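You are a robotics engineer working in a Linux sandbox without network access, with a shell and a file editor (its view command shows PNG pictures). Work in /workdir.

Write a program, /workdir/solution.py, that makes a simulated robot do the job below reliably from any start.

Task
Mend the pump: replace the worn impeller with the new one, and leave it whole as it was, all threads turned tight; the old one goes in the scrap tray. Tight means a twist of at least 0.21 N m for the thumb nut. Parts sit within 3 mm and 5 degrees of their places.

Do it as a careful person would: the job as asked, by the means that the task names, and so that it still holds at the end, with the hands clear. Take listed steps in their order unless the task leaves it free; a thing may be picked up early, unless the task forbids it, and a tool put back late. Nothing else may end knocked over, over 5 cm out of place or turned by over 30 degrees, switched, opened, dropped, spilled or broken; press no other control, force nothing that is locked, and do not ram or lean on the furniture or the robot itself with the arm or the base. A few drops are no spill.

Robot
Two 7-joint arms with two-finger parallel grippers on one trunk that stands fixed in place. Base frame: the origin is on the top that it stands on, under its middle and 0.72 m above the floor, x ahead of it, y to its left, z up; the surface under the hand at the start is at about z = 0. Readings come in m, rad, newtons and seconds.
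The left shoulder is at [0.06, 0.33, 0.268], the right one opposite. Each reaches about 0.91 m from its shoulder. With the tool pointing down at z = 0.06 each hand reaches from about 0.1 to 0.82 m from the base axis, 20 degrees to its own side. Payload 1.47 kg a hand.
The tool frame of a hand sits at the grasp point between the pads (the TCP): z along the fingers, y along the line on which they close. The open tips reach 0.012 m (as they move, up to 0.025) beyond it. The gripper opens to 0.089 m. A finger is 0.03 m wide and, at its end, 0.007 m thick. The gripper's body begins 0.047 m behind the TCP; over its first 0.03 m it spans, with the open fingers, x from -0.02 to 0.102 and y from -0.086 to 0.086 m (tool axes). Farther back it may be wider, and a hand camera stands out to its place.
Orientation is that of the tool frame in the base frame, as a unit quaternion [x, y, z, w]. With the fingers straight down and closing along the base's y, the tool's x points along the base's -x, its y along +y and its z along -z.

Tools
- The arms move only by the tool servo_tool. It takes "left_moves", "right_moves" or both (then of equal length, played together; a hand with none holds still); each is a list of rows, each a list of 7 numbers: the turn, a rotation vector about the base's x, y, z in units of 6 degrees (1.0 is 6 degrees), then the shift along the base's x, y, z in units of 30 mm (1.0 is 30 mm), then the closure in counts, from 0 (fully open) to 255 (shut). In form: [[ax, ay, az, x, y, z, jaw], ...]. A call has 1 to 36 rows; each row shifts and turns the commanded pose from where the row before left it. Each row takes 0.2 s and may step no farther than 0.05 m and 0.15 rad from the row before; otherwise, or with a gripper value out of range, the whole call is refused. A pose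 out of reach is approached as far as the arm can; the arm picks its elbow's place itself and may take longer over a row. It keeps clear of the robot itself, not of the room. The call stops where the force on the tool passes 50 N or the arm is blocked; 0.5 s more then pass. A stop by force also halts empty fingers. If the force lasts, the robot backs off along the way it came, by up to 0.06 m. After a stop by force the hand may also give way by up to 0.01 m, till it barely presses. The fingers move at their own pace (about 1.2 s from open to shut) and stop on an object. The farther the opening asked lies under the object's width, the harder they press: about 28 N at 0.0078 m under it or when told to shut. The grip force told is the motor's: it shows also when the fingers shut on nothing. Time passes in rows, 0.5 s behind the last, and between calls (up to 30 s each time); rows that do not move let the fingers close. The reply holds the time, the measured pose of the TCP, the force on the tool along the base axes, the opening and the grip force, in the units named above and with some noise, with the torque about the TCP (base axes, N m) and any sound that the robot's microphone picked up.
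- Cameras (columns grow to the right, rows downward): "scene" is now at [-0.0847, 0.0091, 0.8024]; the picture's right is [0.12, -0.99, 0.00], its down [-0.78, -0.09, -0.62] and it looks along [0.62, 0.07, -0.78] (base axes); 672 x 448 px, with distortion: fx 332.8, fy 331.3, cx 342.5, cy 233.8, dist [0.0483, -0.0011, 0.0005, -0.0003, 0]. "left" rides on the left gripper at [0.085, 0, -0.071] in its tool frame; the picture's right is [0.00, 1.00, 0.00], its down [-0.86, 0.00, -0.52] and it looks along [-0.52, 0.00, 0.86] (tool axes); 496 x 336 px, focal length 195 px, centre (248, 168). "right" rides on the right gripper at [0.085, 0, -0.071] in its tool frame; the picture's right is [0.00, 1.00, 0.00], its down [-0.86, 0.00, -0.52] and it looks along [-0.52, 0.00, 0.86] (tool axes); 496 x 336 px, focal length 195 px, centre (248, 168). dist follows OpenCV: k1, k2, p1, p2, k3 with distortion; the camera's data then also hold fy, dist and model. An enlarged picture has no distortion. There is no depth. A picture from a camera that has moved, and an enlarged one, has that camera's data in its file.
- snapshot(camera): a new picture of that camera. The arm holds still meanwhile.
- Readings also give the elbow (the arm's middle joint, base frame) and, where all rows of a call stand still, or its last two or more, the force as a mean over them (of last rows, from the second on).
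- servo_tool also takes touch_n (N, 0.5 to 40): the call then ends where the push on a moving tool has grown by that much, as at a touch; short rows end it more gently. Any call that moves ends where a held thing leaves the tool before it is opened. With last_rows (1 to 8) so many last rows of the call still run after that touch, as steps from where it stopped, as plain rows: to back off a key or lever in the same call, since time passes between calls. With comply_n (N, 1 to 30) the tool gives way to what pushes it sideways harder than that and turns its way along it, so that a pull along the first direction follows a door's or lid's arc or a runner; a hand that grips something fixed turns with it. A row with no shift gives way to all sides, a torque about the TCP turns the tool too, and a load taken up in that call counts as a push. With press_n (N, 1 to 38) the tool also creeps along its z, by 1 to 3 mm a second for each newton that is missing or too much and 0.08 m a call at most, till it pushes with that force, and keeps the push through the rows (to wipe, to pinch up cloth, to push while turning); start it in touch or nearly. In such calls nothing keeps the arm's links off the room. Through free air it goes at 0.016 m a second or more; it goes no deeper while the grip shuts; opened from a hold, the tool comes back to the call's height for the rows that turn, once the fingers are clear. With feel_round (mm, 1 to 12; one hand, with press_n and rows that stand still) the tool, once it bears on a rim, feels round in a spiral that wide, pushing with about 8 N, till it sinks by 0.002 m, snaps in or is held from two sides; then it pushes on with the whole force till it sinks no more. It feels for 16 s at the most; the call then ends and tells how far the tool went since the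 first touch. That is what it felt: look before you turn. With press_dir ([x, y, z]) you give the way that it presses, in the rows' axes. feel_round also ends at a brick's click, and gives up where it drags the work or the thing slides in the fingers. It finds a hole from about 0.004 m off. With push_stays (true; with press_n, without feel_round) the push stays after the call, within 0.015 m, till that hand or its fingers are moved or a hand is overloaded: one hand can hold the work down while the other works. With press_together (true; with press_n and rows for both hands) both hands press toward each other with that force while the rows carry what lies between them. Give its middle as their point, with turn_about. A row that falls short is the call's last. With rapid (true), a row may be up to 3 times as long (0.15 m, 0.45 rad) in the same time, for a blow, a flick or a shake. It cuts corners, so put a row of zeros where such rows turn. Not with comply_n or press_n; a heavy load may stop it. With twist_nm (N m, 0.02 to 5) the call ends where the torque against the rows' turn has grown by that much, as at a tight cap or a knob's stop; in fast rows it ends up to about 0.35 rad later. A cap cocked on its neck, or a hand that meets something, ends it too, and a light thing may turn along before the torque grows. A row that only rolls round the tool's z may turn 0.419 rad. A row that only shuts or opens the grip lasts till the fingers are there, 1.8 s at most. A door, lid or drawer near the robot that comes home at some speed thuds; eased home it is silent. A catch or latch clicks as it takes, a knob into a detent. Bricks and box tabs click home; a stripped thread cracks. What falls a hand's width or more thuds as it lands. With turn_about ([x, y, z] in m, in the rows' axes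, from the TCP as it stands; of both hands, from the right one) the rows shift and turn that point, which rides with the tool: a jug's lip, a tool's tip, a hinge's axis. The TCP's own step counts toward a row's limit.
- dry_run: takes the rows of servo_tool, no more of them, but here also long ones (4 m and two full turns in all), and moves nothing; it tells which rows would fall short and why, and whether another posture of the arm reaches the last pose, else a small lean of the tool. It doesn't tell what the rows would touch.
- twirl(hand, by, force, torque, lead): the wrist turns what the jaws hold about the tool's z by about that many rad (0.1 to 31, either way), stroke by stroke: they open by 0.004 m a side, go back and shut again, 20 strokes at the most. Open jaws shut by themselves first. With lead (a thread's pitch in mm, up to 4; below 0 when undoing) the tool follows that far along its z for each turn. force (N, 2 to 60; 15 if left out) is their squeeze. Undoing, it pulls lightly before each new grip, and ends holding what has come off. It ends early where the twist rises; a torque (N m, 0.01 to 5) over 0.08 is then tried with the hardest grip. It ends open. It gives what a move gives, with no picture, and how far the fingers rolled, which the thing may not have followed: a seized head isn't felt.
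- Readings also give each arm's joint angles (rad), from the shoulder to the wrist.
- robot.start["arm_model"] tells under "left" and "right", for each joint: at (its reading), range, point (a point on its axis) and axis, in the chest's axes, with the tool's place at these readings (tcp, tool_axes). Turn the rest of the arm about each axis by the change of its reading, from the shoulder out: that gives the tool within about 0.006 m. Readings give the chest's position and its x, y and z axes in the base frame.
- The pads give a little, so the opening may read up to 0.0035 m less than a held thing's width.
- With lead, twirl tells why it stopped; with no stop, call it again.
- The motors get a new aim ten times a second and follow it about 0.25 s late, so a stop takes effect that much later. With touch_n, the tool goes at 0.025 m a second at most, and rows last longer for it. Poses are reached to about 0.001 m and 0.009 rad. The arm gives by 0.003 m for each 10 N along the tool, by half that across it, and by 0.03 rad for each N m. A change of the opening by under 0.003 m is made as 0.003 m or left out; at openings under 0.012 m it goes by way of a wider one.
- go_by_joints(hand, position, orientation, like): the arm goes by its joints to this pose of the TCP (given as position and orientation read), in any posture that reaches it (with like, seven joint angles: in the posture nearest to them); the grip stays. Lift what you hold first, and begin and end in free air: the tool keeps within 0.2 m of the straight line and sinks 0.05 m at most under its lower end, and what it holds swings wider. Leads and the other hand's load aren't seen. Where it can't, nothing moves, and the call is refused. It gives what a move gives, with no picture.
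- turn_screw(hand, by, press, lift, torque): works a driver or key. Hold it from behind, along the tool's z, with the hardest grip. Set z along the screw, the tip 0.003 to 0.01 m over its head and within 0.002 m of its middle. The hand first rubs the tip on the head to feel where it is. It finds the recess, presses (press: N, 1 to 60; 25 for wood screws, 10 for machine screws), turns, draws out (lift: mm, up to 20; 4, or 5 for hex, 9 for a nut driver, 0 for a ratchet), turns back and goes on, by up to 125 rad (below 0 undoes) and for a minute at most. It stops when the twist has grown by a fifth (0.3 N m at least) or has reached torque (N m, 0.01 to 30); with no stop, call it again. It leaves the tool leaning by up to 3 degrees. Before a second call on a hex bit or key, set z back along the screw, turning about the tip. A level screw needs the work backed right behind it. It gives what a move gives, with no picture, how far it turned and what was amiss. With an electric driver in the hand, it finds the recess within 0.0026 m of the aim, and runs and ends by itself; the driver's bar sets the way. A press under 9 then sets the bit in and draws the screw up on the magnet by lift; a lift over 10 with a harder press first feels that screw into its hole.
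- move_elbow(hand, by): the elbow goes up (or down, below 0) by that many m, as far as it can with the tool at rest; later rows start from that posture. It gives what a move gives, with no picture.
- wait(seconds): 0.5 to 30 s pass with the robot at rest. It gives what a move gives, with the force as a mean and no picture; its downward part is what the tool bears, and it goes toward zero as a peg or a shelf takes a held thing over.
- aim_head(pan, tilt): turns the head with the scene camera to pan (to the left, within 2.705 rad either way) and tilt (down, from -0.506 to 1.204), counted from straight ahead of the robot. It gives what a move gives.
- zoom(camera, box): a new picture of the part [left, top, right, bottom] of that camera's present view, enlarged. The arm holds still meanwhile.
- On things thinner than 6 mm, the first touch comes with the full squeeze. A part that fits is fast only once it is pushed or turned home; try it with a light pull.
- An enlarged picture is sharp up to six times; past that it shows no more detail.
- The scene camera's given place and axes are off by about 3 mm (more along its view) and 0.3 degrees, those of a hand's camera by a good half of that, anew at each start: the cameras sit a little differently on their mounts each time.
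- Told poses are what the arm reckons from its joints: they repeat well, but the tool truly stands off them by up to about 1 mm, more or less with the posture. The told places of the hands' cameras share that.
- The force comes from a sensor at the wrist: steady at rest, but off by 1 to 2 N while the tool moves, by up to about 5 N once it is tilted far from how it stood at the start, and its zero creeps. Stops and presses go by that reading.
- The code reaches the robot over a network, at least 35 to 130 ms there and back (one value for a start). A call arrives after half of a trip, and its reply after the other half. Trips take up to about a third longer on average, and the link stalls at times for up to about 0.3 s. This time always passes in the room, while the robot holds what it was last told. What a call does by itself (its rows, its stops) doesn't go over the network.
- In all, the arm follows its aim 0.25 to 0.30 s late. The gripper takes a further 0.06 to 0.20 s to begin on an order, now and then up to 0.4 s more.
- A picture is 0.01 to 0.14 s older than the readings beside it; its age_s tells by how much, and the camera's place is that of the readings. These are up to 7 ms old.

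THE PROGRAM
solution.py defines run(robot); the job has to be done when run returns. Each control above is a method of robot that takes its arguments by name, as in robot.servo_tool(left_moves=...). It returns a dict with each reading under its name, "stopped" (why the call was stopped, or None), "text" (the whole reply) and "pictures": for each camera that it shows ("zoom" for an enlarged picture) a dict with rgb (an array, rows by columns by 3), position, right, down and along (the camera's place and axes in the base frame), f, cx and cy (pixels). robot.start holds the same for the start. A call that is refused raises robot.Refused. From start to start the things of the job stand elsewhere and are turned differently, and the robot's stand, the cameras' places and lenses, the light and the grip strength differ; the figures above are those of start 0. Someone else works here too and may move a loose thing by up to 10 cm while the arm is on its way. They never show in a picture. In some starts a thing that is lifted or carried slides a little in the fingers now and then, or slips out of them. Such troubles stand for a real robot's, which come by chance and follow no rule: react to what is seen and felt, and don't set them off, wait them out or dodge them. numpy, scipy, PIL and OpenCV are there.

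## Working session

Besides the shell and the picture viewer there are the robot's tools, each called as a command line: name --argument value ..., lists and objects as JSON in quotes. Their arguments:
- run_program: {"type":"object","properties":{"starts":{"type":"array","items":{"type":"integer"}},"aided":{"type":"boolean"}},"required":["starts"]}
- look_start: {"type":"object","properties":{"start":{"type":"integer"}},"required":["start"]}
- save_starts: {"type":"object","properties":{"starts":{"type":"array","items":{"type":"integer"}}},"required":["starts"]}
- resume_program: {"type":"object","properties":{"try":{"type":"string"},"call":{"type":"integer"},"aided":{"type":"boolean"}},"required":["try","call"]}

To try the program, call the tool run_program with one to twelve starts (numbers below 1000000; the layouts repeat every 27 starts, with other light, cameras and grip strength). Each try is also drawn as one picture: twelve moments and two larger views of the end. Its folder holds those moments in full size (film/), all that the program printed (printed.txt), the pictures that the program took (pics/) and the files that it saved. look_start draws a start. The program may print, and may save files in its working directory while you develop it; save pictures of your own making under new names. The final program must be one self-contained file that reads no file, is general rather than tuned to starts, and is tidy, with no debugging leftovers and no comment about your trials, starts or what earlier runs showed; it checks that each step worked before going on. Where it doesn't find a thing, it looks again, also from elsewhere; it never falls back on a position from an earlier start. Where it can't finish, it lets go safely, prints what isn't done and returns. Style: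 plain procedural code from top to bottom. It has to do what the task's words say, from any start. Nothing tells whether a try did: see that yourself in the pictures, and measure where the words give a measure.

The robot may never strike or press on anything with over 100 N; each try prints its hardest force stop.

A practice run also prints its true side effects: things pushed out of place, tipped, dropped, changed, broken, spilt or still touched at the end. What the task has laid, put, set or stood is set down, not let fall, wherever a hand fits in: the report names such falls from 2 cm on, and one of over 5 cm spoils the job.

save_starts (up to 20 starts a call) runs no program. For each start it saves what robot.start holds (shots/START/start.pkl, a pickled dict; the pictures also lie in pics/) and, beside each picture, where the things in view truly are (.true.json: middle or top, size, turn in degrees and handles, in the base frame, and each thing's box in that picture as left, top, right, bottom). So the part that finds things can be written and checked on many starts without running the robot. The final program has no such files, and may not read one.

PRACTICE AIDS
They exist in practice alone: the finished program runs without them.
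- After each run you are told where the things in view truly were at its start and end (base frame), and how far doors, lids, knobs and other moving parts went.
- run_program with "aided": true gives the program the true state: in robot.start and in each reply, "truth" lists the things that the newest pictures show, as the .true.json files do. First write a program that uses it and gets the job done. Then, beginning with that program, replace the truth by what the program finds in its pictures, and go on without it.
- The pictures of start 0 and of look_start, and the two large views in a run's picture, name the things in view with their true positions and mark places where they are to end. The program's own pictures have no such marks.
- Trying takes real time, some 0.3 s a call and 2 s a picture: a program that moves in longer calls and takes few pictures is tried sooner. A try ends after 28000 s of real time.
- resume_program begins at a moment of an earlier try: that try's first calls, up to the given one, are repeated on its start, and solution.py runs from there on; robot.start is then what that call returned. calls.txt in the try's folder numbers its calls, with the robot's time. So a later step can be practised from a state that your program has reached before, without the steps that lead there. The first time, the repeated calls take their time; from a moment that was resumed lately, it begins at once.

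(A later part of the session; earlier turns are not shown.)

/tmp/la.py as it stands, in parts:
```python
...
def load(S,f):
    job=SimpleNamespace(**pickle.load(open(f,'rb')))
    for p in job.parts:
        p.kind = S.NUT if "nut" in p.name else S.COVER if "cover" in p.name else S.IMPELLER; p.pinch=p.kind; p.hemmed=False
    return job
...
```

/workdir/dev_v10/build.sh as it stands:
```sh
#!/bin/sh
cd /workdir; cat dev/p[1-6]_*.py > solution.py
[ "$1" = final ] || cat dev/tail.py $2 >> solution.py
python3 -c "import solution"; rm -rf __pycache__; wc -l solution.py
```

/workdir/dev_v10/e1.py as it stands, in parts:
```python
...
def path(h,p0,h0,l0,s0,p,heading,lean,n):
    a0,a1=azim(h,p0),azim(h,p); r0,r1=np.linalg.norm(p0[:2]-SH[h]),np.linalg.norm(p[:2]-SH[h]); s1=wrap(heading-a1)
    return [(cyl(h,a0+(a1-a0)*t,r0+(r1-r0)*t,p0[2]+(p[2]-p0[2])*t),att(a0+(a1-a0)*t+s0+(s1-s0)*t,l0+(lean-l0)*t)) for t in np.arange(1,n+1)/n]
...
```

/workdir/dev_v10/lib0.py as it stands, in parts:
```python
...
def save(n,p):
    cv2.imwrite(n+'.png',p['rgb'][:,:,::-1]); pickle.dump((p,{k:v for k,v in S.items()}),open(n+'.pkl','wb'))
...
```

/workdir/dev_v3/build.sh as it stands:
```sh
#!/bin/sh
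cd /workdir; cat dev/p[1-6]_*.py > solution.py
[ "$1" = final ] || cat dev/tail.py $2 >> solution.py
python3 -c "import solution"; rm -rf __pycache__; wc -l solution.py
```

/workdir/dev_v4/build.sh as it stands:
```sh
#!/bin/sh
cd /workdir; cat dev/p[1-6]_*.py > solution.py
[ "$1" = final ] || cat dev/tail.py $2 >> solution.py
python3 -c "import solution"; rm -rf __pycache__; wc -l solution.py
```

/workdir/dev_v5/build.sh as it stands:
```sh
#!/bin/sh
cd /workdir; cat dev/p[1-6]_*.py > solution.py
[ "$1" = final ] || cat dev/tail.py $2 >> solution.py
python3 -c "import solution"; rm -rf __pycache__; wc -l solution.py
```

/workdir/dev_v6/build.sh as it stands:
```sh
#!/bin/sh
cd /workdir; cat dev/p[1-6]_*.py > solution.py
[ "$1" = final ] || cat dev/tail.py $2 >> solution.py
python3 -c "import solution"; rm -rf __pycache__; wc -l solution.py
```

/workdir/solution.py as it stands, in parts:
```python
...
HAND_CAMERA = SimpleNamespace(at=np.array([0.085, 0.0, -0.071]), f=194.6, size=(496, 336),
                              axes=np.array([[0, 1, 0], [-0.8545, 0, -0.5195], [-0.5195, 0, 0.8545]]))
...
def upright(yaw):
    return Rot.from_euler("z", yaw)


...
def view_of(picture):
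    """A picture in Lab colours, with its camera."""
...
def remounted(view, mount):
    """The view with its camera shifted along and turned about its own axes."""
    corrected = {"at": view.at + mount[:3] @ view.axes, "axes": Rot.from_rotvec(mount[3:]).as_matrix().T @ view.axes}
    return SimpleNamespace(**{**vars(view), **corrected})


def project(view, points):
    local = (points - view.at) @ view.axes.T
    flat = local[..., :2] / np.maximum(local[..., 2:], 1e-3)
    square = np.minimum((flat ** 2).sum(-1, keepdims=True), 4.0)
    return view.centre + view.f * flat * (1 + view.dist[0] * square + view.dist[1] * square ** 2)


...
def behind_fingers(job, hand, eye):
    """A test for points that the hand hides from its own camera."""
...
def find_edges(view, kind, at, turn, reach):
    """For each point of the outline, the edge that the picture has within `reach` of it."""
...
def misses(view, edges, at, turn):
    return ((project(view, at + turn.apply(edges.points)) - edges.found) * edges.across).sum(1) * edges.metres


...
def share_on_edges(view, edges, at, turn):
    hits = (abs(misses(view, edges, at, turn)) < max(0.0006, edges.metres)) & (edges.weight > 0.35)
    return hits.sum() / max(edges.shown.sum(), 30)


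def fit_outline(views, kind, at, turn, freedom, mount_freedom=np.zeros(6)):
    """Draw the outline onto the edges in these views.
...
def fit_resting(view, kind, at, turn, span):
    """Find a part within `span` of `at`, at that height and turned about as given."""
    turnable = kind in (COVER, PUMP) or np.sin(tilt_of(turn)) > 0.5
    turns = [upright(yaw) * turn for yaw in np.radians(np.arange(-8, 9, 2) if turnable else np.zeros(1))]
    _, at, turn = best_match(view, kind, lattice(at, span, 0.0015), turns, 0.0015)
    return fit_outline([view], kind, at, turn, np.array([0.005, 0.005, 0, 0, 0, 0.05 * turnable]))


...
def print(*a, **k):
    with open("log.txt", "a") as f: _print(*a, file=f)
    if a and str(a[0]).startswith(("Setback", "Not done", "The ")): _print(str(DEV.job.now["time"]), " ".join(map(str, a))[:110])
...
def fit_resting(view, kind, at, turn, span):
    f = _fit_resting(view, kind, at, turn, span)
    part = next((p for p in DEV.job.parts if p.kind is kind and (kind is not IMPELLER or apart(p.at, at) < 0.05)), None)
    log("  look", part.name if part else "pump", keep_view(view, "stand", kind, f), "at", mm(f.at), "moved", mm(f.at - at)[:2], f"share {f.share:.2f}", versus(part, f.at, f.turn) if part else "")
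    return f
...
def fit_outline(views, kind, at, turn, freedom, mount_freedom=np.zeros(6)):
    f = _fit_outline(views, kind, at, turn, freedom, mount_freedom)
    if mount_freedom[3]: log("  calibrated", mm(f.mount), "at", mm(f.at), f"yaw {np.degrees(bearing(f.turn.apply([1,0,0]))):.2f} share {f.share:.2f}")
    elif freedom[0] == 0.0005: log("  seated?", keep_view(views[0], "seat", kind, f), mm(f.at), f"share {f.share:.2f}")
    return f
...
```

```bash
cd /workdir; grep -v -E "elbow|snapshot|dry:" runs/067_start819/log.txt | cut -c1-230 | sed -n '/#1[0-9][0-9]\]/,$p' | head -40; echo ......; grep -v -E "elbow|snapshot|dry:" runs/067_start835/log.txt | cut -c1-230 | sed -n '/== scrap/,/== refit/p'
```

```text
[ 154.7 #103]    stop {'touch_n': 8}  [381.1, 61.1, 113.3] [0.8, 0.0, -0.2] 0.04 0.0277 
[ 166.2 #109]    stop {'touch_n': 8}  [381.1, 61.1, 113.6] [0.2, 0.7, 0.1] 0.01 0.0277 
[ 187.8 #120]    note {} None [324.6, 61.2, 154.5] [0.1, 0.2, 0.3] 0.01 0.04 heard: thud
[ 189.8 #122] DROPPED thumb nut row 27/47 at [324.6, 61.2, 154.5] from pump 125 -> ([0.264, 0.036, 0.009], 'tilt', 0, 'from pump', 187)
Setback: the thumb nut slipped out of the fingers
[ 189.8 #122]    true new impeller [0.449, 0.201, 0.02] tilt 0 [0.0, 0.04]
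[ 189.8 #122]    true pump cover [0.45, 0.06, 0.09] tilt 0 [0.072, 0.108]
[ 189.8 #122]    true thumb nut [0.518, 0.06, 0.089] tilt 0 [0.08, 0.098]
[ 189.8 #122]    true thumb nut [0.264, 0.036, 0.009] tilt 0 [0.0, 0.018]
[ 189.8 #122]    true worn impeller [0.45, 0.06, 0.072] tilt 0 [0.052, 0.092]
[ 207.1 #136]   lying thumb nut ['v010', 'v011'] cpu 6 ([263.2, 36.0, -1.1], 'tilt 2 share 0.90', 'err [-0.8, -0.3, -1.1] true tilt 0 yaw 113.0')
[ 214.7 #138]   choose_grasp ('thumb nut', ('left', [-1.31, 0.0]))
[ 220.6 #141]   look thumb nut v012 at [263.2, 36.3, 0.0] moved [0.1, 0.7] share 1.00 err [-0.8, 0.3, 0.0] true tilt 0 yaw 113.0
[ 246.7 #154]    stop {'touch_n': 4}  [295.3, 65.1, 27.3] [0.3, 0.0, 0.5] 0.01 0.0277 
[ 249.9 #156]   let_go ('thumb nut', [295.3, 65.2, -0.2])
[ 249.9 #156] == set_aside thumb nut dry runs 27
[ 249.9 #157]   choose_grasp ('thumb nut', ('left', [-0.79, -0.0]))
[ 255.3 #160]   look thumb nut v013 at [517.0, 60.3, 80.0] moved [-0.1, 0.5] share 1.00 err [-1.0, 0.3, 0.0] true tilt 0 yaw 180.0
[ 277.0 #179]    stop {'touch_n': 8}  [517.0, 60.8, 107.6] [1.6, -0.9, 0.0] -0.01 0.0277 
[ 288.3 #185]    stop {'touch_n': 8}  [517.1, 60.5, 108.6] [0.0, -0.9, 0.0] 0.03 0.0277 
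[ 299.7 #191]    stop {'touch_n': 8}  [516.8, 60.6, 110.8] [0.1, -0.6, 0.0] 0.04 0.0274 
[ 311.1 #197]    stop {'touch_n': 8}  [516.0, 61.0, 110.9] [1.1, -0.2, 0.2] 0.02 0.0274 
[ 322.6 #203]    stop {'touch_n': 8}  [516.0, 61.1, 111.6] [0.3, -0.2, -0.1] 0.04 0.0274 
[ 333.8 #209]    stop {'touch_n': 8}  [516.4, 60.6, 112.2] [0.3, -0.1, 0.1] 0.05 0.0277 
[ 351.1 #220]    note {} None [539.3, 105.7, 153.5] [0.0, 0.1, -0.4] 0.01 0.0396 heard: thud
[ 353.2 #222] DROPPED thumb nut row 3/15 at [539.3, 105.7, 153.5] from pump 101 -> ([0.294, 0.065, 0.009], 'tilt', 0, 'from pump', 155)
Setback: the thumb nut slipped out of the fingers
[ 353.2 #222]    true new impeller [0.449, 0.201, 0.02] tilt 0 [0.0, 0.04]
[ 353.2 #222]    true pump cover [0.45, 0.06, 0.09] tilt 0 [0.072, 0.108]
[ 353.2 #222]    true thumb nut [-0.202, 0.286, -0.706] tilt 90 [-0.722, -0.69]
[ 353.2 #222]    true thumb nut [0.294, 0.065, 0.009] tilt 0 [0.0, 0.018]
[ 353.2 #222]    true worn impeller [0.45, 0.06, 0.072] tilt 0 [0.052, 0.092]
[ 398.6 #247]   lying thumb nut ['v016', 'v017'] cpu 0 None
[ 404.9 #252]   lying thumb nut ['v018', 'v019'] cpu 0 None
[ 404.9 #252]   lying thumb nut ['v020', 'v021'] cpu 1 ([511.1, -145.9, 30.1], 'tilt 16 share 0.13', 'err [218.6, -212.9, 29.7] true tilt 0 yaw 38.0')
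[ 413.7 #257]   lying thumb nut ['v022', 'v023'] cpu 0 None
[ 413.7 #257]   lying thumb nut ['v024', 'v025'] cpu 0 None
[ 413.7 #257]   lying thumb nut ['v026', 'v027'] cpu 0 None
[ 479.7 #292]   lying thumb nut ['v032', 'v033'] cpu 0 None
[ 485.0 #296]   lying thumb nut ['v034', 'v035'] cpu 0 None
......
[ 398.4 #249] == scrap worn impeller dry runs 37
[ 398.4 #251]   choose_grasp ('worn impeller', ('left', [-0.79, 0.52]))
[ 402.4 #254]   look worn impeller v015 at [500.4, 61.4, 52.0] moved [-0.6, 1.2] share 0.97 err [0.4, 1.4, 0.0] true tilt 0 yaw 180.0
[ 415.5 #263]    stop {'touch_n': 8}  [491.3, 69.7, 105.8] [0.7, -1.2, 1.5] -0.06 0.0221 
[ 426.9 #269]    note {} None [713.9, -54.0, 151.0] [1.4, -0.3, -0.4] -0.04 0.0336 heard: thud
[ 428.9 #271] DROPPED worn impeller row 14/16 at [713.9, -53.9, 151.2] from pump 242 -> ([0.728, -0.061, 0.024], 'tilt', 0, 'from pump', 257)
Setback: the worn impeller slipped out of the fingers
[ 428.9 #271]    true new impeller [0.481, 0.227, 0.02] tilt 0 [0.0, 0.04]
[ 428.9 #271]    true pump cover [0.309, -0.085, 0.018] tilt 0 [0.0, 0.036]
[ 428.9 #271]    true thumb nut [0.626, 0.17, 0.009] tilt 0 [0.0, 0.018]
[ 428.9 #271]    true thumb nut [0.339, 0.064, 0.009] tilt 0 [0.0, 0.018]
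[ 428.9 #271]    true worn impeller [0.728, -0.061, 0.024] tilt 0 [0.004, 0.044]
[ 436.1 #277]   spot_part ('worn impeller', 0.87, [728.9, -60.0, 0.0])
[ 436.1 #278]   choose_righting ('left', 'yaw 5.24 side -0.00 leans 0.75 0.75 end 0.00')
[ 441.0 #281]   look worn impeller v017 at [727.8, -58.8, 4.0] moved [-1.1, 1.2] share 0.85 err [-0.2, 2.2, 0.0] true tilt 0 yaw -153.0
[ 472.4 #296]    stop {'touch_n': 4}  [356.5, 170.8, 55.2] [-1.2, -0.3, -0.9] 0.07 0.0216 
[ 475.9 #298]   let_go ('worn impeller', [355.9, 170.0, 3.2])
[ 479.4 #301]   spot_part ('worn impeller', 1.2, [355.9, 167.0, 0.0])
[ 480.7 #304]   choose_grasp ('worn impeller', ('left', [4.45, 0.52]))
[ 484.1 #307]   look worn impeller v019 at [356.3, 170.8, 0.0] moved [0.5, 3.8] share 0.96 err [1.3, 0.8, 0.0] true tilt 0 yaw 132.0
[ 508.7 #320]   spot_tray (np.float64(0.72), [725.0, -60.0, 0.0])
[ 515.7 #322]    stop {'touch_n': 4}  [714.3, -53.8, 55.1] [1.6, -0.3, -0.1] -0.01 0.0216 
[ 519.1 #324]   let_go ('worn impeller', [724.8, -60.3, 2.3])
[ 521.5 #327]   look worn impeller v021 at [725.7, -59.9, 4.0] moved [0.8, 0.4] share 0.94 err [-0.3, 2.1, 0.0] true tilt 0 yaw -154.0
[ 521.5 #328]   spot_tray (np.float64(0.99), [725.0, -55.0, 0.0])
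[ 521.5 #328] == refit new impeller dry runs 51
```

```bash
cd /workdir && for d in runs/067_start*; do echo "$d: $(grep -E 'DROPPED|choose_righting|choose_drag' $d/log.txt | sed -E 's/.*DROPPED ([a-z]+ [a-z]+).*tilt., ([0-9.]+).*/DROP \1 \2;/; s/.*DROPPED ([a-z]+ [a-z]+).*/DROP \1 ?;/; s/.*choose_righting.*end ([0-9.]+).*/end\1/; s/.*choose_drag.*/drag/' | tr '\n' ' ')"; done; grep -B8 "met something" runs/067_start8{12,14,23}/log.txt | grep -v -E "elbow|snapshot|dry:" | cut -c15-240
```

```text
runs/067_start810: DROP pump cover 0; end1.57 end0.00 
runs/067_start812: DROP thumb nut 0; end3.14 end1.57 end0.00 DROP thumb nut 0; end0.00 end0.00 drag end0.00 DROP thumb nut 0; DROP thumb nut 90; end1.57 end0.00 
runs/067_start814: DROP thumb nut 0; end0.00 drag DROP thumb nut 0; 
runs/067_start816: 
runs/067_start819: DROP thumb nut 0; DROP thumb nut 0; 
runs/067_start821: DROP pump cover 0; 
runs/067_start823: DROP thumb nut 0; end0.00 drag end0.00 DROP thumb nut 0; end1.57 end0.00 DROP pump cover 0; DROP thumb nut 90; end0.00 
runs/067_start825: DROP thumb nut 0; end1.57 end0.00 DROP thumb nut 90; end0.00 DROP thumb nut ?; end1.57 end0.00 
runs/067_start827: DROP thumb nut ?; end1.57 end0.00 
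runs/067_start830: DROP thumb nut 180; end1.57 end0.00 DROP pump cover 0; DROP thumb nut 180; end1.57 end0.00 
runs/067_start832: DROP thumb nut 0; end0.00 DROP thumb nut 0; end1.57 end0.00 end0.00 
runs/067_start835: DROP thumb nut 0; DROP worn impeller 0; end0.00 
812/log.txt-[ 903.4 #606] == refit thumb nut dry runs 146
812/log.txt-[ 903.4 #608]   choose_grasp ('thumb nut', ('left', [0.0, 0.0]))
812/log.txt-[ 908.3 #611]   look thumb nut v048 at [367.1, 63.5, 0.0] moved [-3.0, 13.5] share 0.00 err [-70.9, -33.5, -5.0] true tilt 90 yaw -5.0
812/log.txt-[ 925.4 #622]   lying thumb nut ['v050', 'v051'] cpu 8 ([439.0, 106.5, 14.0], 'tilt 90 share 0.70', 'err [0.4, 0.6, 0.1] true tilt 90 yaw -5.0')
812/log.txt-[ 925.4 #623]   choose_righting ('left', 'yaw -1.63 side 0.00 leans -0.50 1.07 end 0.00')
812/log.txt-[ 940.2 #626]   look thumb nut v052 at [439.1, 108.4, 14.0] moved [0.2, 1.8] share 0.99 err [0.5, 2.4, 0.0] true tilt 90 yaw -5.0
812/log.txt-[ 947.4 #630]    stop {'touch_n': 6}  [437.1, 76.4, 52.1] [-1.5, 1.0, 0.4] -0.14 0.0402 
812/log.txt:Setback: the fingers met something on the way to the thumb nut

814/log.txt-[ 206.6 #127]    true thumb nut [0.381, 0.01, 0.012] tilt 40 [-0.005, 0.03]
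814/log.txt-[ 206.6 #127]    true worn impeller [0.311, 0.255, 0.072] tilt 0 [0.052, 0.092]
814/log.txt-[ 294.8 #165]   lying thumb nut ['v010', 'v011'] cpu 6 ([380.2, 12.6, 5.1], 'tilt 39 share 0.87', 'err [0.4, -2.8, 0.1] true tilt 40 yaw 3.0')
814/log.txt-[ 322.0 #174]   choose_righting ('right', 'yaw -1.35 side 3.14 leans 0.17 -0.50 end 0.00')
814/log.txt-[ 327.9 #178]   look thumb nut v012 at [380.2, 12.9, 5.1] moved [-0.0, 0.2] share 1.00 err [0.5, -2.6, 0.1] true tilt 40 yaw 3.0
814/log.txt-[ 336.6 #183]    stop {'touch_n': 6}  [384.8, -6.1, 51.4] [0.1, -0.4, -0.2] -0.01 0.04 
814/log.txt:Setback: the fingers met something on the way to the thumb nut

823/log.txt-[ 189.1 #122]    true thumb nut [0.24, -0.018, 0.089] tilt 0 [0.08, 0.098]
823/log.txt-[ 189.1 #122]    true worn impeller [0.24, 0.05, 0.072] tilt 0 [0.052, 0.092]
823/log.txt-[ 210.6 #139]   lying thumb nut ['v010', 'v011'] cpu 5 ([398.3, 66.1, 13.5], 'tilt 90 share 0.68', 'err [0.1, -0.1, -0.5] true tilt 90 yaw -153.0')
823/log.txt-[ 217.4 #141]   choose_righting ('right', 'yaw -1.13 side 0.00 leans -0.50 1.07 end 0.00')
823/log.txt-[ 226.8 #145]   look thumb nut v012 at [398.4, 66.6, 14.0] moved [0.1, 0.6] share 0.94 err [0.1, 0.4, 0.0] true tilt 90 yaw -153.0
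823/log.txt-[ 231.5 #147]    stop {'touch_n': 6}  [417.8, 24.2, 74.2] [0.1, 1.1, -0.1] 0.05 0.0399 
823/log.txt:Setback: the fingers met something on the way to the thumb nut
```

```bash
cd /workdir && dev/build.sh final && awk 'length>120' solution.py | wc -l && grep -c -i -E "debug|DEV\b|imwrite|pickle|truth|open\(" solution.py; cp -r dev dev_v11 && cp solution.py dev_v11/solution_final_068.py && md5sum solution.py && diff /tmp/sol063.py solution.py | grep -c '^[<>]'
```

```text
1740 solution.py
0
0
e5efe7dada95009ef2ea97a6b328bbe5  solution.py
57
```

run_program --starts '[838,840,842,844,846,848,849,851,853,854,856,858]'

```text
start 838: the program ran to its end; ended at 832 s after 492 calls; force stops 0; side effects: none; picture: runs/068_start838/film.png
truly, at the start (base frame, m): new impeller middle [0.393, -0.076, 0.02], turned 152.0 degrees; pump cover middle [0.45, 0.06, 0.09], turned 180.0 degrees; thumb nut middle [0.518, 0.06, 0.089], turned 180.0 degrees; thumb nut middle [0.382, 0.06, 0.089], turned 180.0 degrees; worn impeller middle [0.45, 0.06, 0.072], turned 180.0 degrees; scrap top [0.67, -0.06, 0.004], turned 180.0 degrees; leaflet middle [0.603, -0.284, 0.133], turned -176.0 degrees
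truly, at the end (base frame, m): new impeller middle [0.45, 0.06, 0.072], turned 152.0 degrees; pump cover middle [0.449, 0.06, 0.09], turned 180.0 degrees; thumb nut middle [0.518, 0.06, 0.089], turned -148.0 degrees; thumb nut middle [0.382, 0.06, 0.089], turned -14.0 degrees; worn impeller middle [0.676, -0.061, 0.024], turned 180.0 degrees; scrap top [0.67, -0.06, 0.004], turned 180.0 degrees
Setback: the fingers missed the thumb nut
The pump is mended.

start 840: the program ran to its end; ended at 798 s after 457 calls; force stops 0; side effects: none; picture: runs/068_start840/film.png
truly, at the start (base frame, m): new impeller middle [0.401, 0.045, 0.02], turned -165.0 degrees; pump cover middle [0.55, 0.06, 0.09], turned 180.0 degrees; thumb nut middle [0.618, 0.06, 0.089], turned 180.0 degrees; thumb nut middle [0.482, 0.06, 0.089], turned 180.0 degrees; scrap top [0.788, 0.086, 0.004], turned 164.0 degrees; leaflet middle [0.633, -0.195, 0.133], turned -163.0 degrees
truly, at the end (base frame, m): pump cover middle [0.55, 0.06, 0.09], turned 180.0 degrees; thumb nut middle [0.618, 0.06, 0.089], turned -154.0 degrees; thumb nut middle [0.482, 0.06, 0.089], turned -124.0 degrees; worn impeller middle [0.794, 0.085, 0.024], turned -165.0 degrees; scrap top [0.788, 0.086, 0.004], turned 164.0 degrees
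The pump is mended.

start 842: the program ran to its end; ended at 1139 s after 668 calls; force stops 0; side effects: none; picture: runs/068_start842/film.png
truly, at the start (base frame, m): new impeller middle [0.686, -0.243, 0.02], turned -163.0 degrees; pump cover middle [0.396, -0.17, 0.09], turned 135.0 degrees; thumb nut middle [0.444, -0.218, 0.089], turned 135.0 degrees; thumb nut middle [0.348, -0.122, 0.089], turned 135.0 degrees; worn impeller middle [0.396, -0.17, 0.072], turned 135.0 degrees; scrap top [0.467, -0.41, 0.004], turned 135.0 degrees; leaflet middle [0.321, -0.537, 0.133], turned 135.0 degrees; scrap tray middle [0.467, -0.41, 0.018], turned 135.0 degrees
truly, at the end (base frame, m): new impeller middle [0.396, -0.17, 0.072], turned -164.0 degrees; pump cover middle [0.396, -0.17, 0.09], turned 135.0 degrees; thumb nut middle [0.444, -0.218, 0.089], turned 112.0 degrees; thumb nut middle [0.348, -0.122, 0.089], turned -136.0 degrees; worn impeller middle [0.471, -0.404, 0.024], turned 135.0 degrees; scrap top [0.467, -0.41, 0.004], turned 135.0 degrees
Setback: the thumb nut slipped out of the fingers
Setback: the fingers missed the thumb nut
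Setback: the thumb nut slipped out of the fingers
The pump is mended.

start 844: the program ran to its end; ended at 958 s after 558 calls; force stops 0; side effects: none; picture: runs/068_start844/film.png
truly, at the start (base frame, m): new impeller middle [0.18, 0.316, 0.02], turned -55.0 degrees; pump cover middle [0.311, 0.255, 0.09], turned -135.0 degrees; thumb nut middle [0.359, 0.303, 0.089], turned -135.0 degrees; thumb nut middle [0.263, 0.207, 0.089], turned -135.0 degrees; worn impeller middle [0.311, 0.255, 0.072], turned -135.0 degrees; scrap top [0.472, 0.368, 0.004], turned 89.0 degrees; leaflet middle [0.673, 0.137, 0.133], turned -129.0 degrees
truly, at the end (base frame, m): new impeller middle [0.311, 0.255, 0.072], turned 27.0 degrees; pump cover middle [0.312, 0.255, 0.09], turned -135.0 degrees; thumb nut middle [0.359, 0.303, 0.089], turned 28.0 degrees; thumb nut middle [0.263, 0.207, 0.089], turned 62.0 degrees; worn impeller middle [0.476, 0.369, 0.024], turned -135.0 degrees; scrap top [0.472, 0.368, 0.004], turned 89.0 degrees
Setback: the new impeller slipped out of the fingers
Setback: the new impeller found no firm footing
Setback: the pump cover slipped out of the fingers
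The pump is mended.

start 846: the program ran to its end; ended at 864 s after 476 calls; force stops 0; side effects: none; picture: runs/068_start846/film.png
truly, at the start (base frame, m): new impeller middle [0.449, 0.201, 0.02], turned -109.0 degrees; pump cover middle [0.45, 0.06, 0.09], turned 180.0 degrees; thumb nut middle [0.518, 0.06, 0.089], turned 180.0 degrees; thumb nut middle [0.382, 0.06, 0.089], turned 180.0 degrees; worn impeller middle [0.45, 0.06, 0.072], turned 180.0 degrees; scrap top [0.675, 0.078, 0.004], turned -145.0 degrees; leaflet middle [0.696, -0.217, 0.133], turned -180.0 degrees
truly, at the end (base frame, m): new impeller middle [0.45, 0.059, 0.072], turned -113.0 degrees; pump cover middle [0.45, 0.06, 0.09], turned -180.0 degrees; thumb nut middle [0.518, 0.06, 0.089], turned -127.0 degrees; thumb nut middle [0.382, 0.06, 0.089], turned -4.0 degrees; worn impeller middle [0.681, 0.074, 0.024], turned -180.0 degrees; scrap top [0.675, 0.078, 0.004], turned -145.0 degrees
The pump is mended.

start 848: the program ran to its end; ended at 794 s after 483 calls; force stops 0; side effects: none; picture: runs/068_start848/film.png
truly, at the start (base frame, m): new impeller middle [0.1, 0.108, 0.02], turned 75.0 degrees; pump cover middle [0.19, 0.0, 0.09], turned -90.0 degrees; thumb nut middle [0.19, 0.068, 0.089], turned -90.0 degrees; thumb nut middle [0.19, -0.068, 0.089], turned -90.0 degrees; worn impeller middle [0.19, 0.0, 0.072], turned -90.0 degrees; scrap top [0.263, 0.18, 0.004], turned 33.0 degrees; leaflet middle [0.496, 0.067, 0.133], turned -90.0 degrees; scrap tray middle [0.263, 0.18, 0.018], turned 33.0 degrees
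truly, at the end (base frame, m): new impeller middle [0.19, 0.0, 0.072], turned 75.0 degrees; pump cover middle [0.19, 0.001, 0.09], turned -90.0 degrees; thumb nut middle [0.19, 0.068, 0.089], turned 145.0 degrees; thumb nut middle [0.19, -0.068, 0.089], turned -131.0 degrees; worn impeller middle [0.26, 0.181, 0.024], turned -90.0 degrees; scrap top [0.263, 0.18, 0.004], turned 33.0 degrees
The pump is mended.

start 849: the program ran to its end; ended at 765 s after 465 calls; force stops 0; side effects: none; picture: runs/068_start849/film.png
truly, at the start (base frame, m): new impeller middle [0.648, 0.181, 0.02], turned -134.0 degrees; pump cover middle [0.45, 0.06, 0.09], turned 180.0 degrees; thumb nut middle [0.518, 0.06, 0.089], turned 180.0 degrees; thumb nut middle [0.382, 0.06, 0.089], turned 180.0 degrees; worn impeller middle [0.45, 0.06, 0.072], turned 180.0 degrees; scrap top [0.67, -0.06, 0.004], turned 180.0 degrees; leaflet middle [0.626, -0.265, 0.133], turned -179.0 degrees; scrap tray middle [0.67, -0.06, 0.018], turned 180.0 degrees
truly, at the end (base frame, m): new impeller middle [0.45, 0.06, 0.072], turned -134.0 degrees; pump cover middle [0.451, 0.06, 0.09], turned 180.0 degrees; thumb nut middle [0.518, 0.06, 0.089], turned -147.0 degrees; thumb nut middle [0.382, 0.06, 0.089], turned -7.0 degrees; worn impeller middle [0.675, -0.06, 0.024], turned 180.0 degrees; scrap top [0.67, -0.06, 0.004], turned 180.0 degrees
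The pump is mended.

start 851: the program ran to its end; ended at 1004 s after 550 calls; force stops 0; side effects: none; picture: runs/068_start851/film.png
truly, at the start (base frame, m): new impeller middle [0.496, -0.266, 0.02], turned -161.0 degrees; pump cover middle [0.29, -0.276, 0.09], turned 135.0 degrees; thumb nut middle [0.338, -0.324, 0.089], turned 135.0 degrees; thumb nut middle [0.242, -0.228, 0.089], turned 135.0 degrees; worn impeller middle [0.29, -0.276, 0.072], turned 135.0 degrees; scrap top [0.361, -0.516, 0.004], turned 135.0 degrees; scrap tray middle [0.361, -0.516, 0.018], turned 135.0 degrees; leaflet middle [0.199, -0.649, 0.133], turned 131.0 degrees
truly, at the end (base frame, m): new impeller middle [0.29, -0.276, 0.072], turned -161.0 degrees; pump cover middle [0.29, -0.275, 0.09], turned 135.0 degrees; thumb nut middle [0.338, -0.324, 0.089], turned 1.0 degrees; thumb nut middle [0.242, -0.228, 0.089], turned -56.0 degrees; worn impeller middle [0.365, -0.516, 0.024], turned 134.0 degrees
Setback: the fingers missed the new impeller
The pump is mended.

start 853: the program ran to its end; ended at 1411 s after 767 calls; force stops 0; side effects: none; picture: runs/068_start853/film.png
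truly, at the start (base frame, m): new impeller middle [0.345, 0.191, 0.02], turned -59.0 degrees; pump cover middle [0.35, 0.06, 0.09], turned 180.0 degrees; thumb nut middle [0.418, 0.06, 0.089], turned 180.0 degrees; thumb nut middle [0.282, 0.06, 0.089], turned 180.0 degrees; worn impeller middle [0.35, 0.06, 0.072], turned 180.0 degrees; scrap top [0.57, -0.06, 0.004], turned 180.0 degrees; leaflet middle [0.571, -0.28, 0.133], turned -175.0 degrees; scrap tray middle [0.57, -0.06, 0.018], turned 180.0 degrees
truly, at the end (base frame, m): new impeller middle [0.35, 0.06, 0.072], turned -59.0 degrees; pump cover middle [0.35, 0.06, 0.09], turned -180.0 degrees; thumb nut middle [0.418, 0.06, 0.089], turned -31.0 degrees; thumb nut middle [0.282, 0.06, 0.089], turned 45.0 degrees; worn impeller middle [0.575, -0.066, 0.024], turned -180.0 degrees; scrap top [0.57, -0.06, 0.004], turned 180.0 degrees
Setback: the thumb nut slipped out of the fingers
Setback: the fingers missed the thumb nut
Setback: the thumb nut slipped out of the fingers
The pump is mended.

start 854: the program ran to its end; ended at 766 s after 473 calls; force stops 0; side effects: none; picture: runs/068_start854/film.png
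truly, at the start (base frame, m): new impeller middle [0.315, -0.102, 0.02], turned 174.0 degrees; pump cover middle [0.35, 0.06, 0.09], turned 180.0 degrees; thumb nut middle [0.418, 0.06, 0.089], turned 180.0 degrees; thumb nut middle [0.282, 0.06, 0.089], turned 180.0 degrees; worn impeller middle [0.35, 0.06, 0.072], turned 180.0 degrees; scrap top [0.57, -0.06, 0.004], turned 180.0 degrees; leaflet middle [0.56, -0.288, 0.133], turned -176.0 degrees; scrap tray middle [0.57, -0.06, 0.018], turned 180.0 degrees
truly, at the end (base frame, m): new impeller middle [0.35, 0.06, 0.072], turned 175.0 degrees; pump cover middle [0.35, 0.059, 0.09], turned 180.0 degrees; thumb nut middle [0.418, 0.06, 0.089], turned 34.0 degrees; thumb nut middle [0.282, 0.06, 0.089], turned -132.0 degrees; worn impeller middle [0.571, -0.054, 0.024], turned 179.0 degrees; scrap top [0.57, -0.06, 0.004], turned 180.0 degrees
The pump is mended.

start 856: the program ran to its end; ended at 872 s after 535 calls; force stops 0; side effects: none; picture: runs/068_start856/film.png
truly, at the start (base frame, m): new impeller middle [0.55, 0.164, 0.02], turned -124.0 degrees; pump cover middle [0.55, 0.06, 0.09], turned 180.0 degrees; thumb nut middle [0.618, 0.06, 0.089], turned 180.0 degrees; thumb nut middle [0.482, 0.06, 0.089], turned 180.0 degrees; scrap top [0.751, 0.001, 0.004], turned 161.0 degrees; leaflet middle [0.632, -0.218, 0.133], turned -179.0 degrees
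truly, at the end (base frame, m): new impeller middle [0.55, 0.06, 0.072], turned -123.0 degrees; pump cover middle [0.549, 0.059, 0.09], turned 180.0 degrees; thumb nut middle [0.618, 0.06, 0.089], turned -105.0 degrees; thumb nut middle [0.482, 0.06, 0.089], turned -130.0 degrees; worn impeller middle [0.758, 0.006, 0.024], turned 150.0 degrees; scrap top [0.751, 0.001, 0.004], turned 161.0 degrees
Setback: the left camera's views of the pump do not agree
Setback: the left camera's views of the pump do not agree
Setback: the left camera's views of the pump do not agree
The pump is mended.

start 858: the program ran to its end; ended at 794 s after 456 calls; force stops 0; side effects: none; picture: runs/068_start858/film.png
truly, at the start (base frame, m): new impeller middle [0.431, 0.082, 0.02], turned 108.0 degrees; pump cover middle [0.55, 0.06, 0.09], turned 180.0 degrees; thumb nut middle [0.618, 0.06, 0.089], turned 180.0 degrees; thumb nut middle [0.482, 0.06, 0.089], turned 180.0 degrees; scrap top [0.77, -0.06, 0.004], turned 180.0 degrees; leaflet middle [0.684, -0.266, 0.133], turned 176.0 degrees
truly, at the end (base frame, m): pump cover middle [0.55, 0.059, 0.09], turned 180.0 degrees; thumb nut middle [0.618, 0.06, 0.089], turned -155.0 degrees; thumb nut middle [0.482, 0.06, 0.089], turned -7.0 degrees; worn impeller middle [0.775, -0.064, 0.024], turned -165.0 degrees; scrap top [0.77, -0.06, 0.004], turned 180.0 degrees
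The pump is mended.
```

```bash
cd /workdir && python3 - <<'E'
import glob,os
from PIL import Image,ImageDraw
key=lambda f:int(os.path.basename(f).split('_')[0])
rows=[]
for s,sl in ((840,slice(-12,None)),(858,slice(-12,None)),(856,slice(0,12))):
    rows+=[(s,f) for f in sorted(glob.glob(f'runs/068_start{s}/pics/*_zoom.png'),key=key)[sl]]
w,h,c=266,180,6
S=Image.new('RGB',(c*w,h*6))
for i,(s,f) in enumerate(rows):
    im=Image.open(f).convert('RGB').resize((w,h)); ImageDraw.Draw(im).text((3,3),f'{s} {key(f)}',fill=(255,255,0)); S.paste(im,((i%c)*w,(i//c)*h))
S.save('/tmp/check068.png')
E
md5sum solution.py runs/068_start838/solution.py
```

```text
e5efe7dada95009ef2ea97a6b328bbe5  solution.py
e5efe7dada95009ef2ea97a6b328bbe5  runs/068_start838/solution.py
```

View /tmp/check068.png

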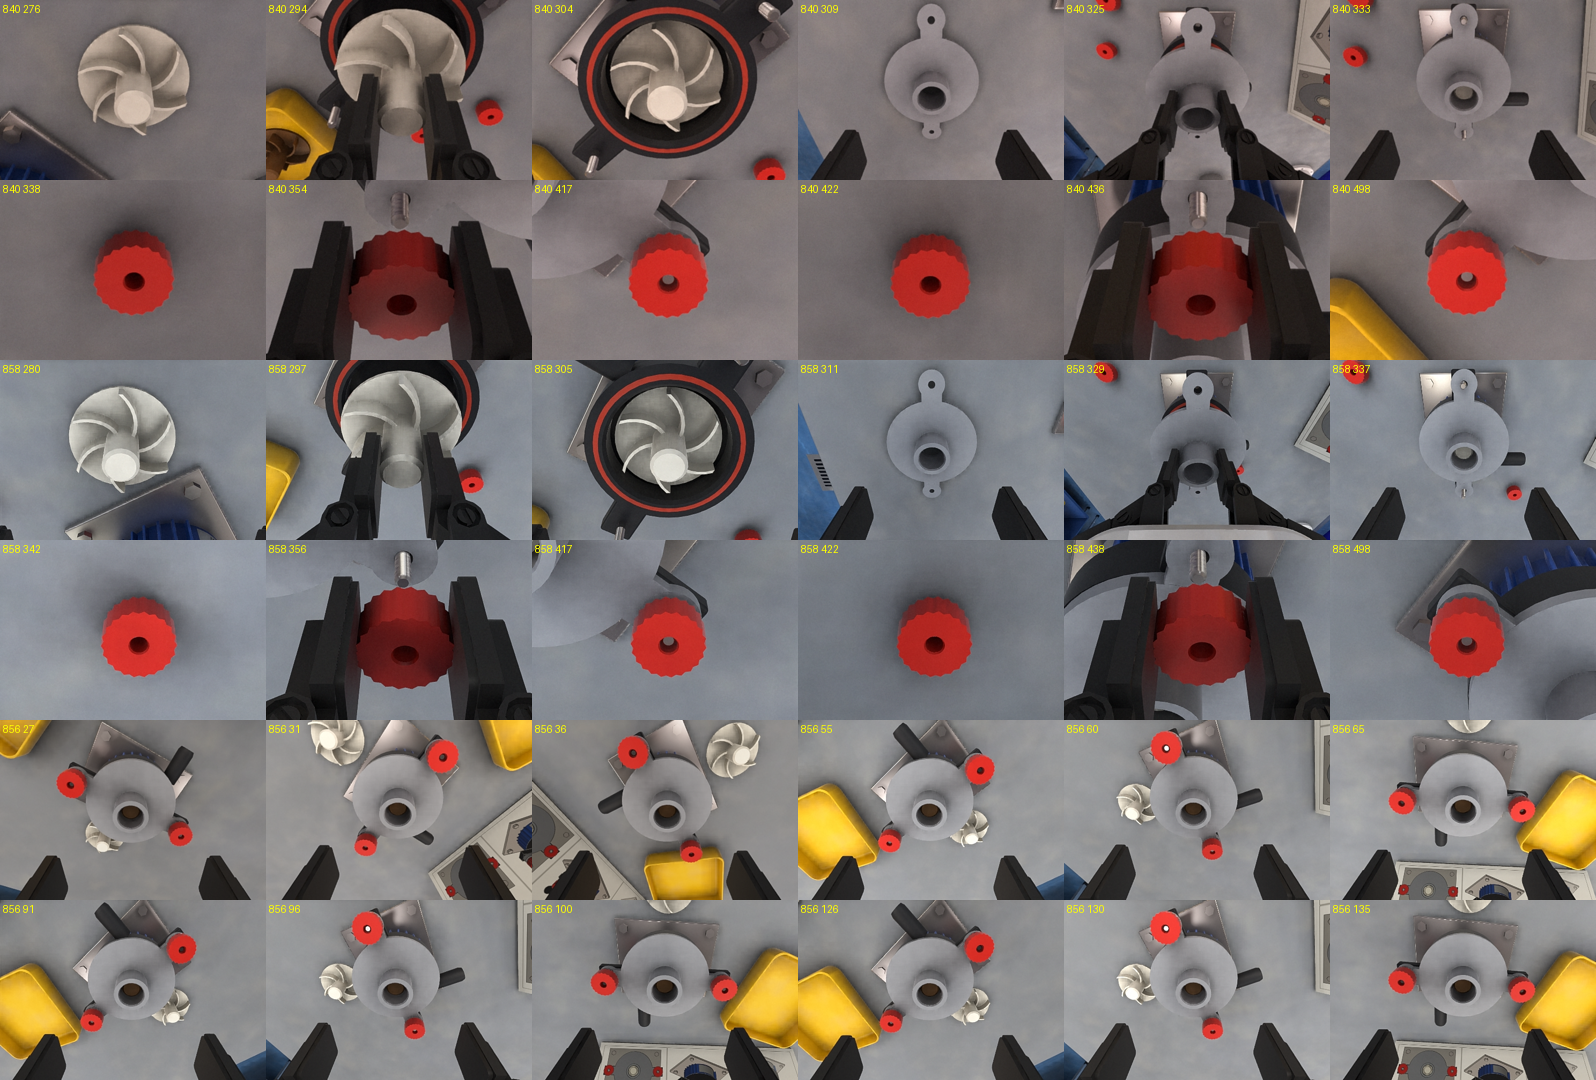

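View /workdir/runs/068_start844/film.png

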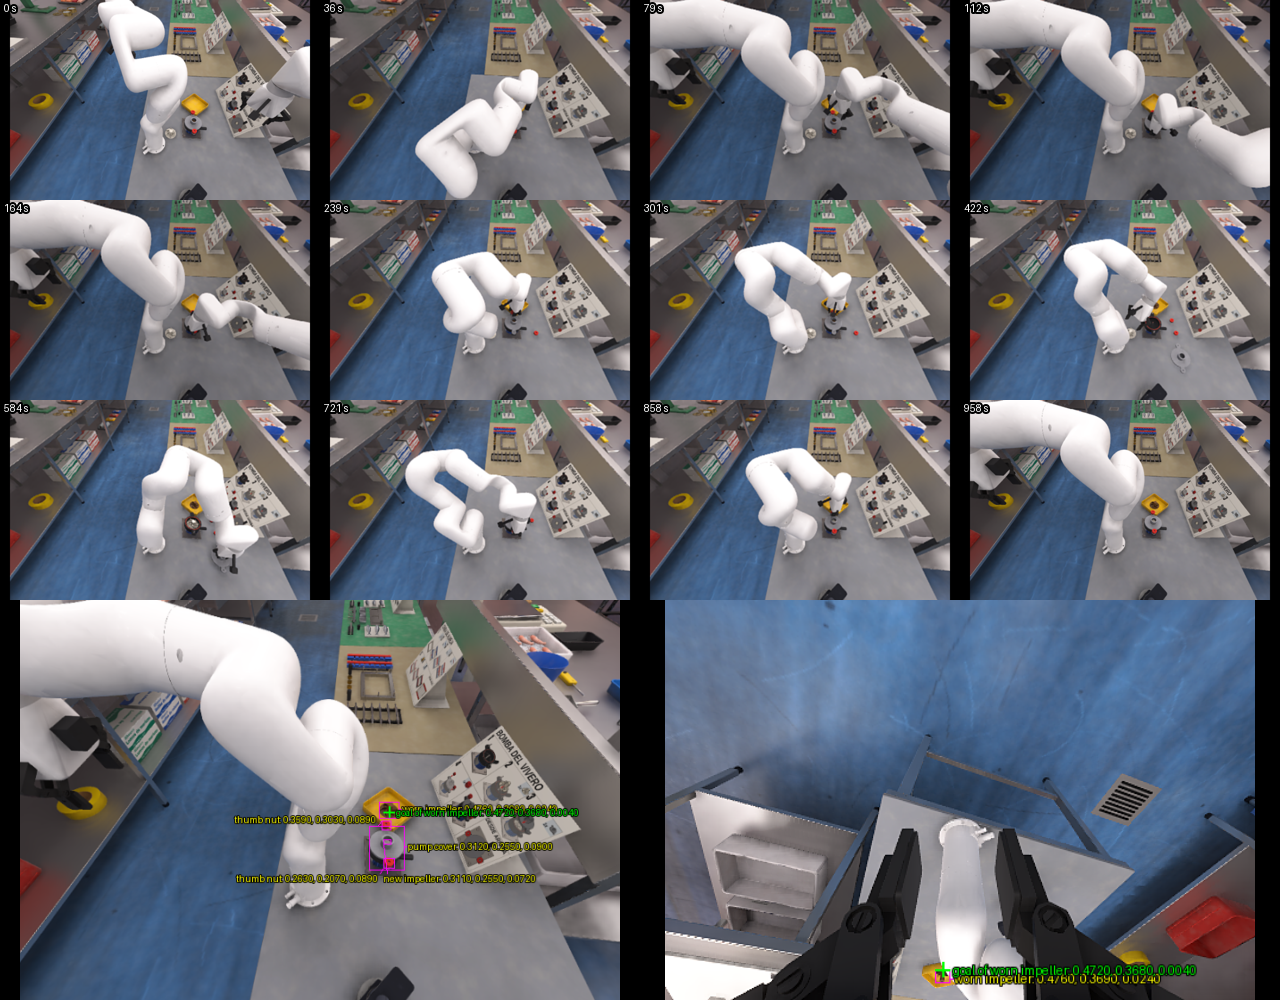

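```bash
cd /workdir && cp solution.py /tmp/sol068.py && cat > /tmp/cal.py <<'E'
import sys,json,glob,os,numpy as np,cv2; sys.path.insert(0,'/tmp')
import sol068 as S
from PIL import Image
from types import SimpleNamespace
from scipy.spatial.transform import Rotation as Rot
def view(f):
    d=json.load(open(f[:-3]+'json')); d['rgb']=np.array(Image.open(f).convert('RGB')); v=S.view_of(d)
    turn=Rot.from_matrix(v.axes.T@S.HAND_CAMERA.axes); pos=v.at-turn.apply(S.HAND_CAMERA.at)
    job=SimpleNamespace(now={'h_position':pos,'h_orientation':turn.as_quat(),'h_gripper_width':0.0888})
    v.hidden=S.behind_fingers(job,'h',v.at); return v
key=lambda f:int(os.path.basename(f).split('_')[0])
z=sorted(glob.glob('/workdir/runs/068_start856/pics/*_zoom.png'),key=key)
ims=[]
for g in range(4):
    views=[view(f) for f in z[3*g:3*g+3]]
    fits=[S.fit_resting(v,S.PUMP,np.array([.55,.06,.072]),S.upright(0.),.021) for v in views]
    fit=S.fit_outline(views,S.PUMP,np.mean([f.at for f in fits],0),max(fits,key=lambda f:f.share).turn,np.array([.005,.005,0,0,0,.05]),np.array([.002,.002,.003,.003,.003,.003]))
    per=[]
    for v in views:
        r=S.remounted(v,fit.mount); e=S.find_edges(r,S.PUMP,fit.at,fit.turn,.0007); per.append(round(S.share_on_edges(r,e,fit.at,fit.turn),2))
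        if g==1:
            im=(cv2.cvtColor(v.lab,cv2.COLOR_Lab2BGR)*255).clip(0,255).astype(np.uint8)
            hit=(abs(S.misses(r,e,fit.at,fit.turn))<max(.0006,e.metres))&(e.weight>.35)
            for q,h,s in zip(S.project(r,fit.at+fit.turn.apply(e.points)),hit,e.shown):
                if s: cv2.circle(im,(int(q[0]*8),int(q[1]*8)),7,(0,255,0) if h else (255,0,0),-1,cv2.LINE_AA,3)
            ims.append(im)
    print(g,[((f.at[:2]*1000).round(1).tolist(),round(f.share,2)) for f in fits],'joint',(fit.at*1000).round(1),(fit.mount*1000).round(1),round(fit.share,2),per)
cv2.imwrite('/tmp/cal856.png',np.hstack(ims))
E
cd /tmp && python3 cal.py; cd /workdir; grep -h calibrated runs/06[127]_start*/log.txt | sed -E 's/.*share //' | sort -n | tr '\n' ' '
```

```text
0 [([550.9, 58.9], np.float64(0.91)), ([550.8, 61.2], np.float64(0.67)), ([547.9, 59.8], np.float64(0.84))] joint [549.5  59.9  72. ] [ 0.6  1.   2.3 -0.7  0.8  0.3] 0.93 [np.float64(0.96), np.float64(0.93), np.float64(0.97)]
1 [([548.8, 56.9], np.float64(0.55)), ([553.6, 63.2], np.float64(0.54)), ([548.2, 66.5], np.float64(0.51))] joint [549.7  62.   72. ] [ 1.8  3.6 -1.2 -3.7  1.3  0.4] 0.41 [np.float64(0.97), np.float64(0.41), np.float64(0.92)]
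2 [([549.0, 56.9], np.float64(0.54)), ([553.1, 62.2], np.float64(0.57)), ([548.0, 66.1], np.float64(0.52))] joint [549.6  61.9  72. ] [ 1.9  3.4 -1.1 -3.4  1.6  0.5] 0.42 [np.float64(0.95), np.float64(0.43), np.float64(0.91)]
3 [([548.8, 57.2], np.float64(0.53)), ([553.9, 63.0], np.float64(0.55)), ([548.2, 66.3], np.float64(0.51))] joint [549.8  62.1  72. ] [ 1.7  3.5 -1.2 -3.6  1.2  0.4] 0.38 [np.float64(0.96), np.float64(0.38), np.float64(0.93)]
0.85 0.86 0.88 0.88 0.88 0.88 0.89 0.89 0.89 0.89 0.89 0.89 0.90 0.90 0.90 0.90 0.90 0.90 0.90 0.90 0.90 0.91 0.91 0.91 0.91 0.91 0.91 0.91 0.91 0.91 0.91 0.91 0.92 0.92 0.92 0.92 0.92 0.92 0.92 0.92 0.92 0.92 0.92 0.92 0.92 0.92 0.92 0.93 0.93 0.93 0.93 0.93 0.93 0.93 0.93 0.93 0.93 0.93 0.93 0.94 0.94 0.94 0.94 0.94 0.94 0.94 0.95 0.95 0.95 0.95 0.96 0.96 
```

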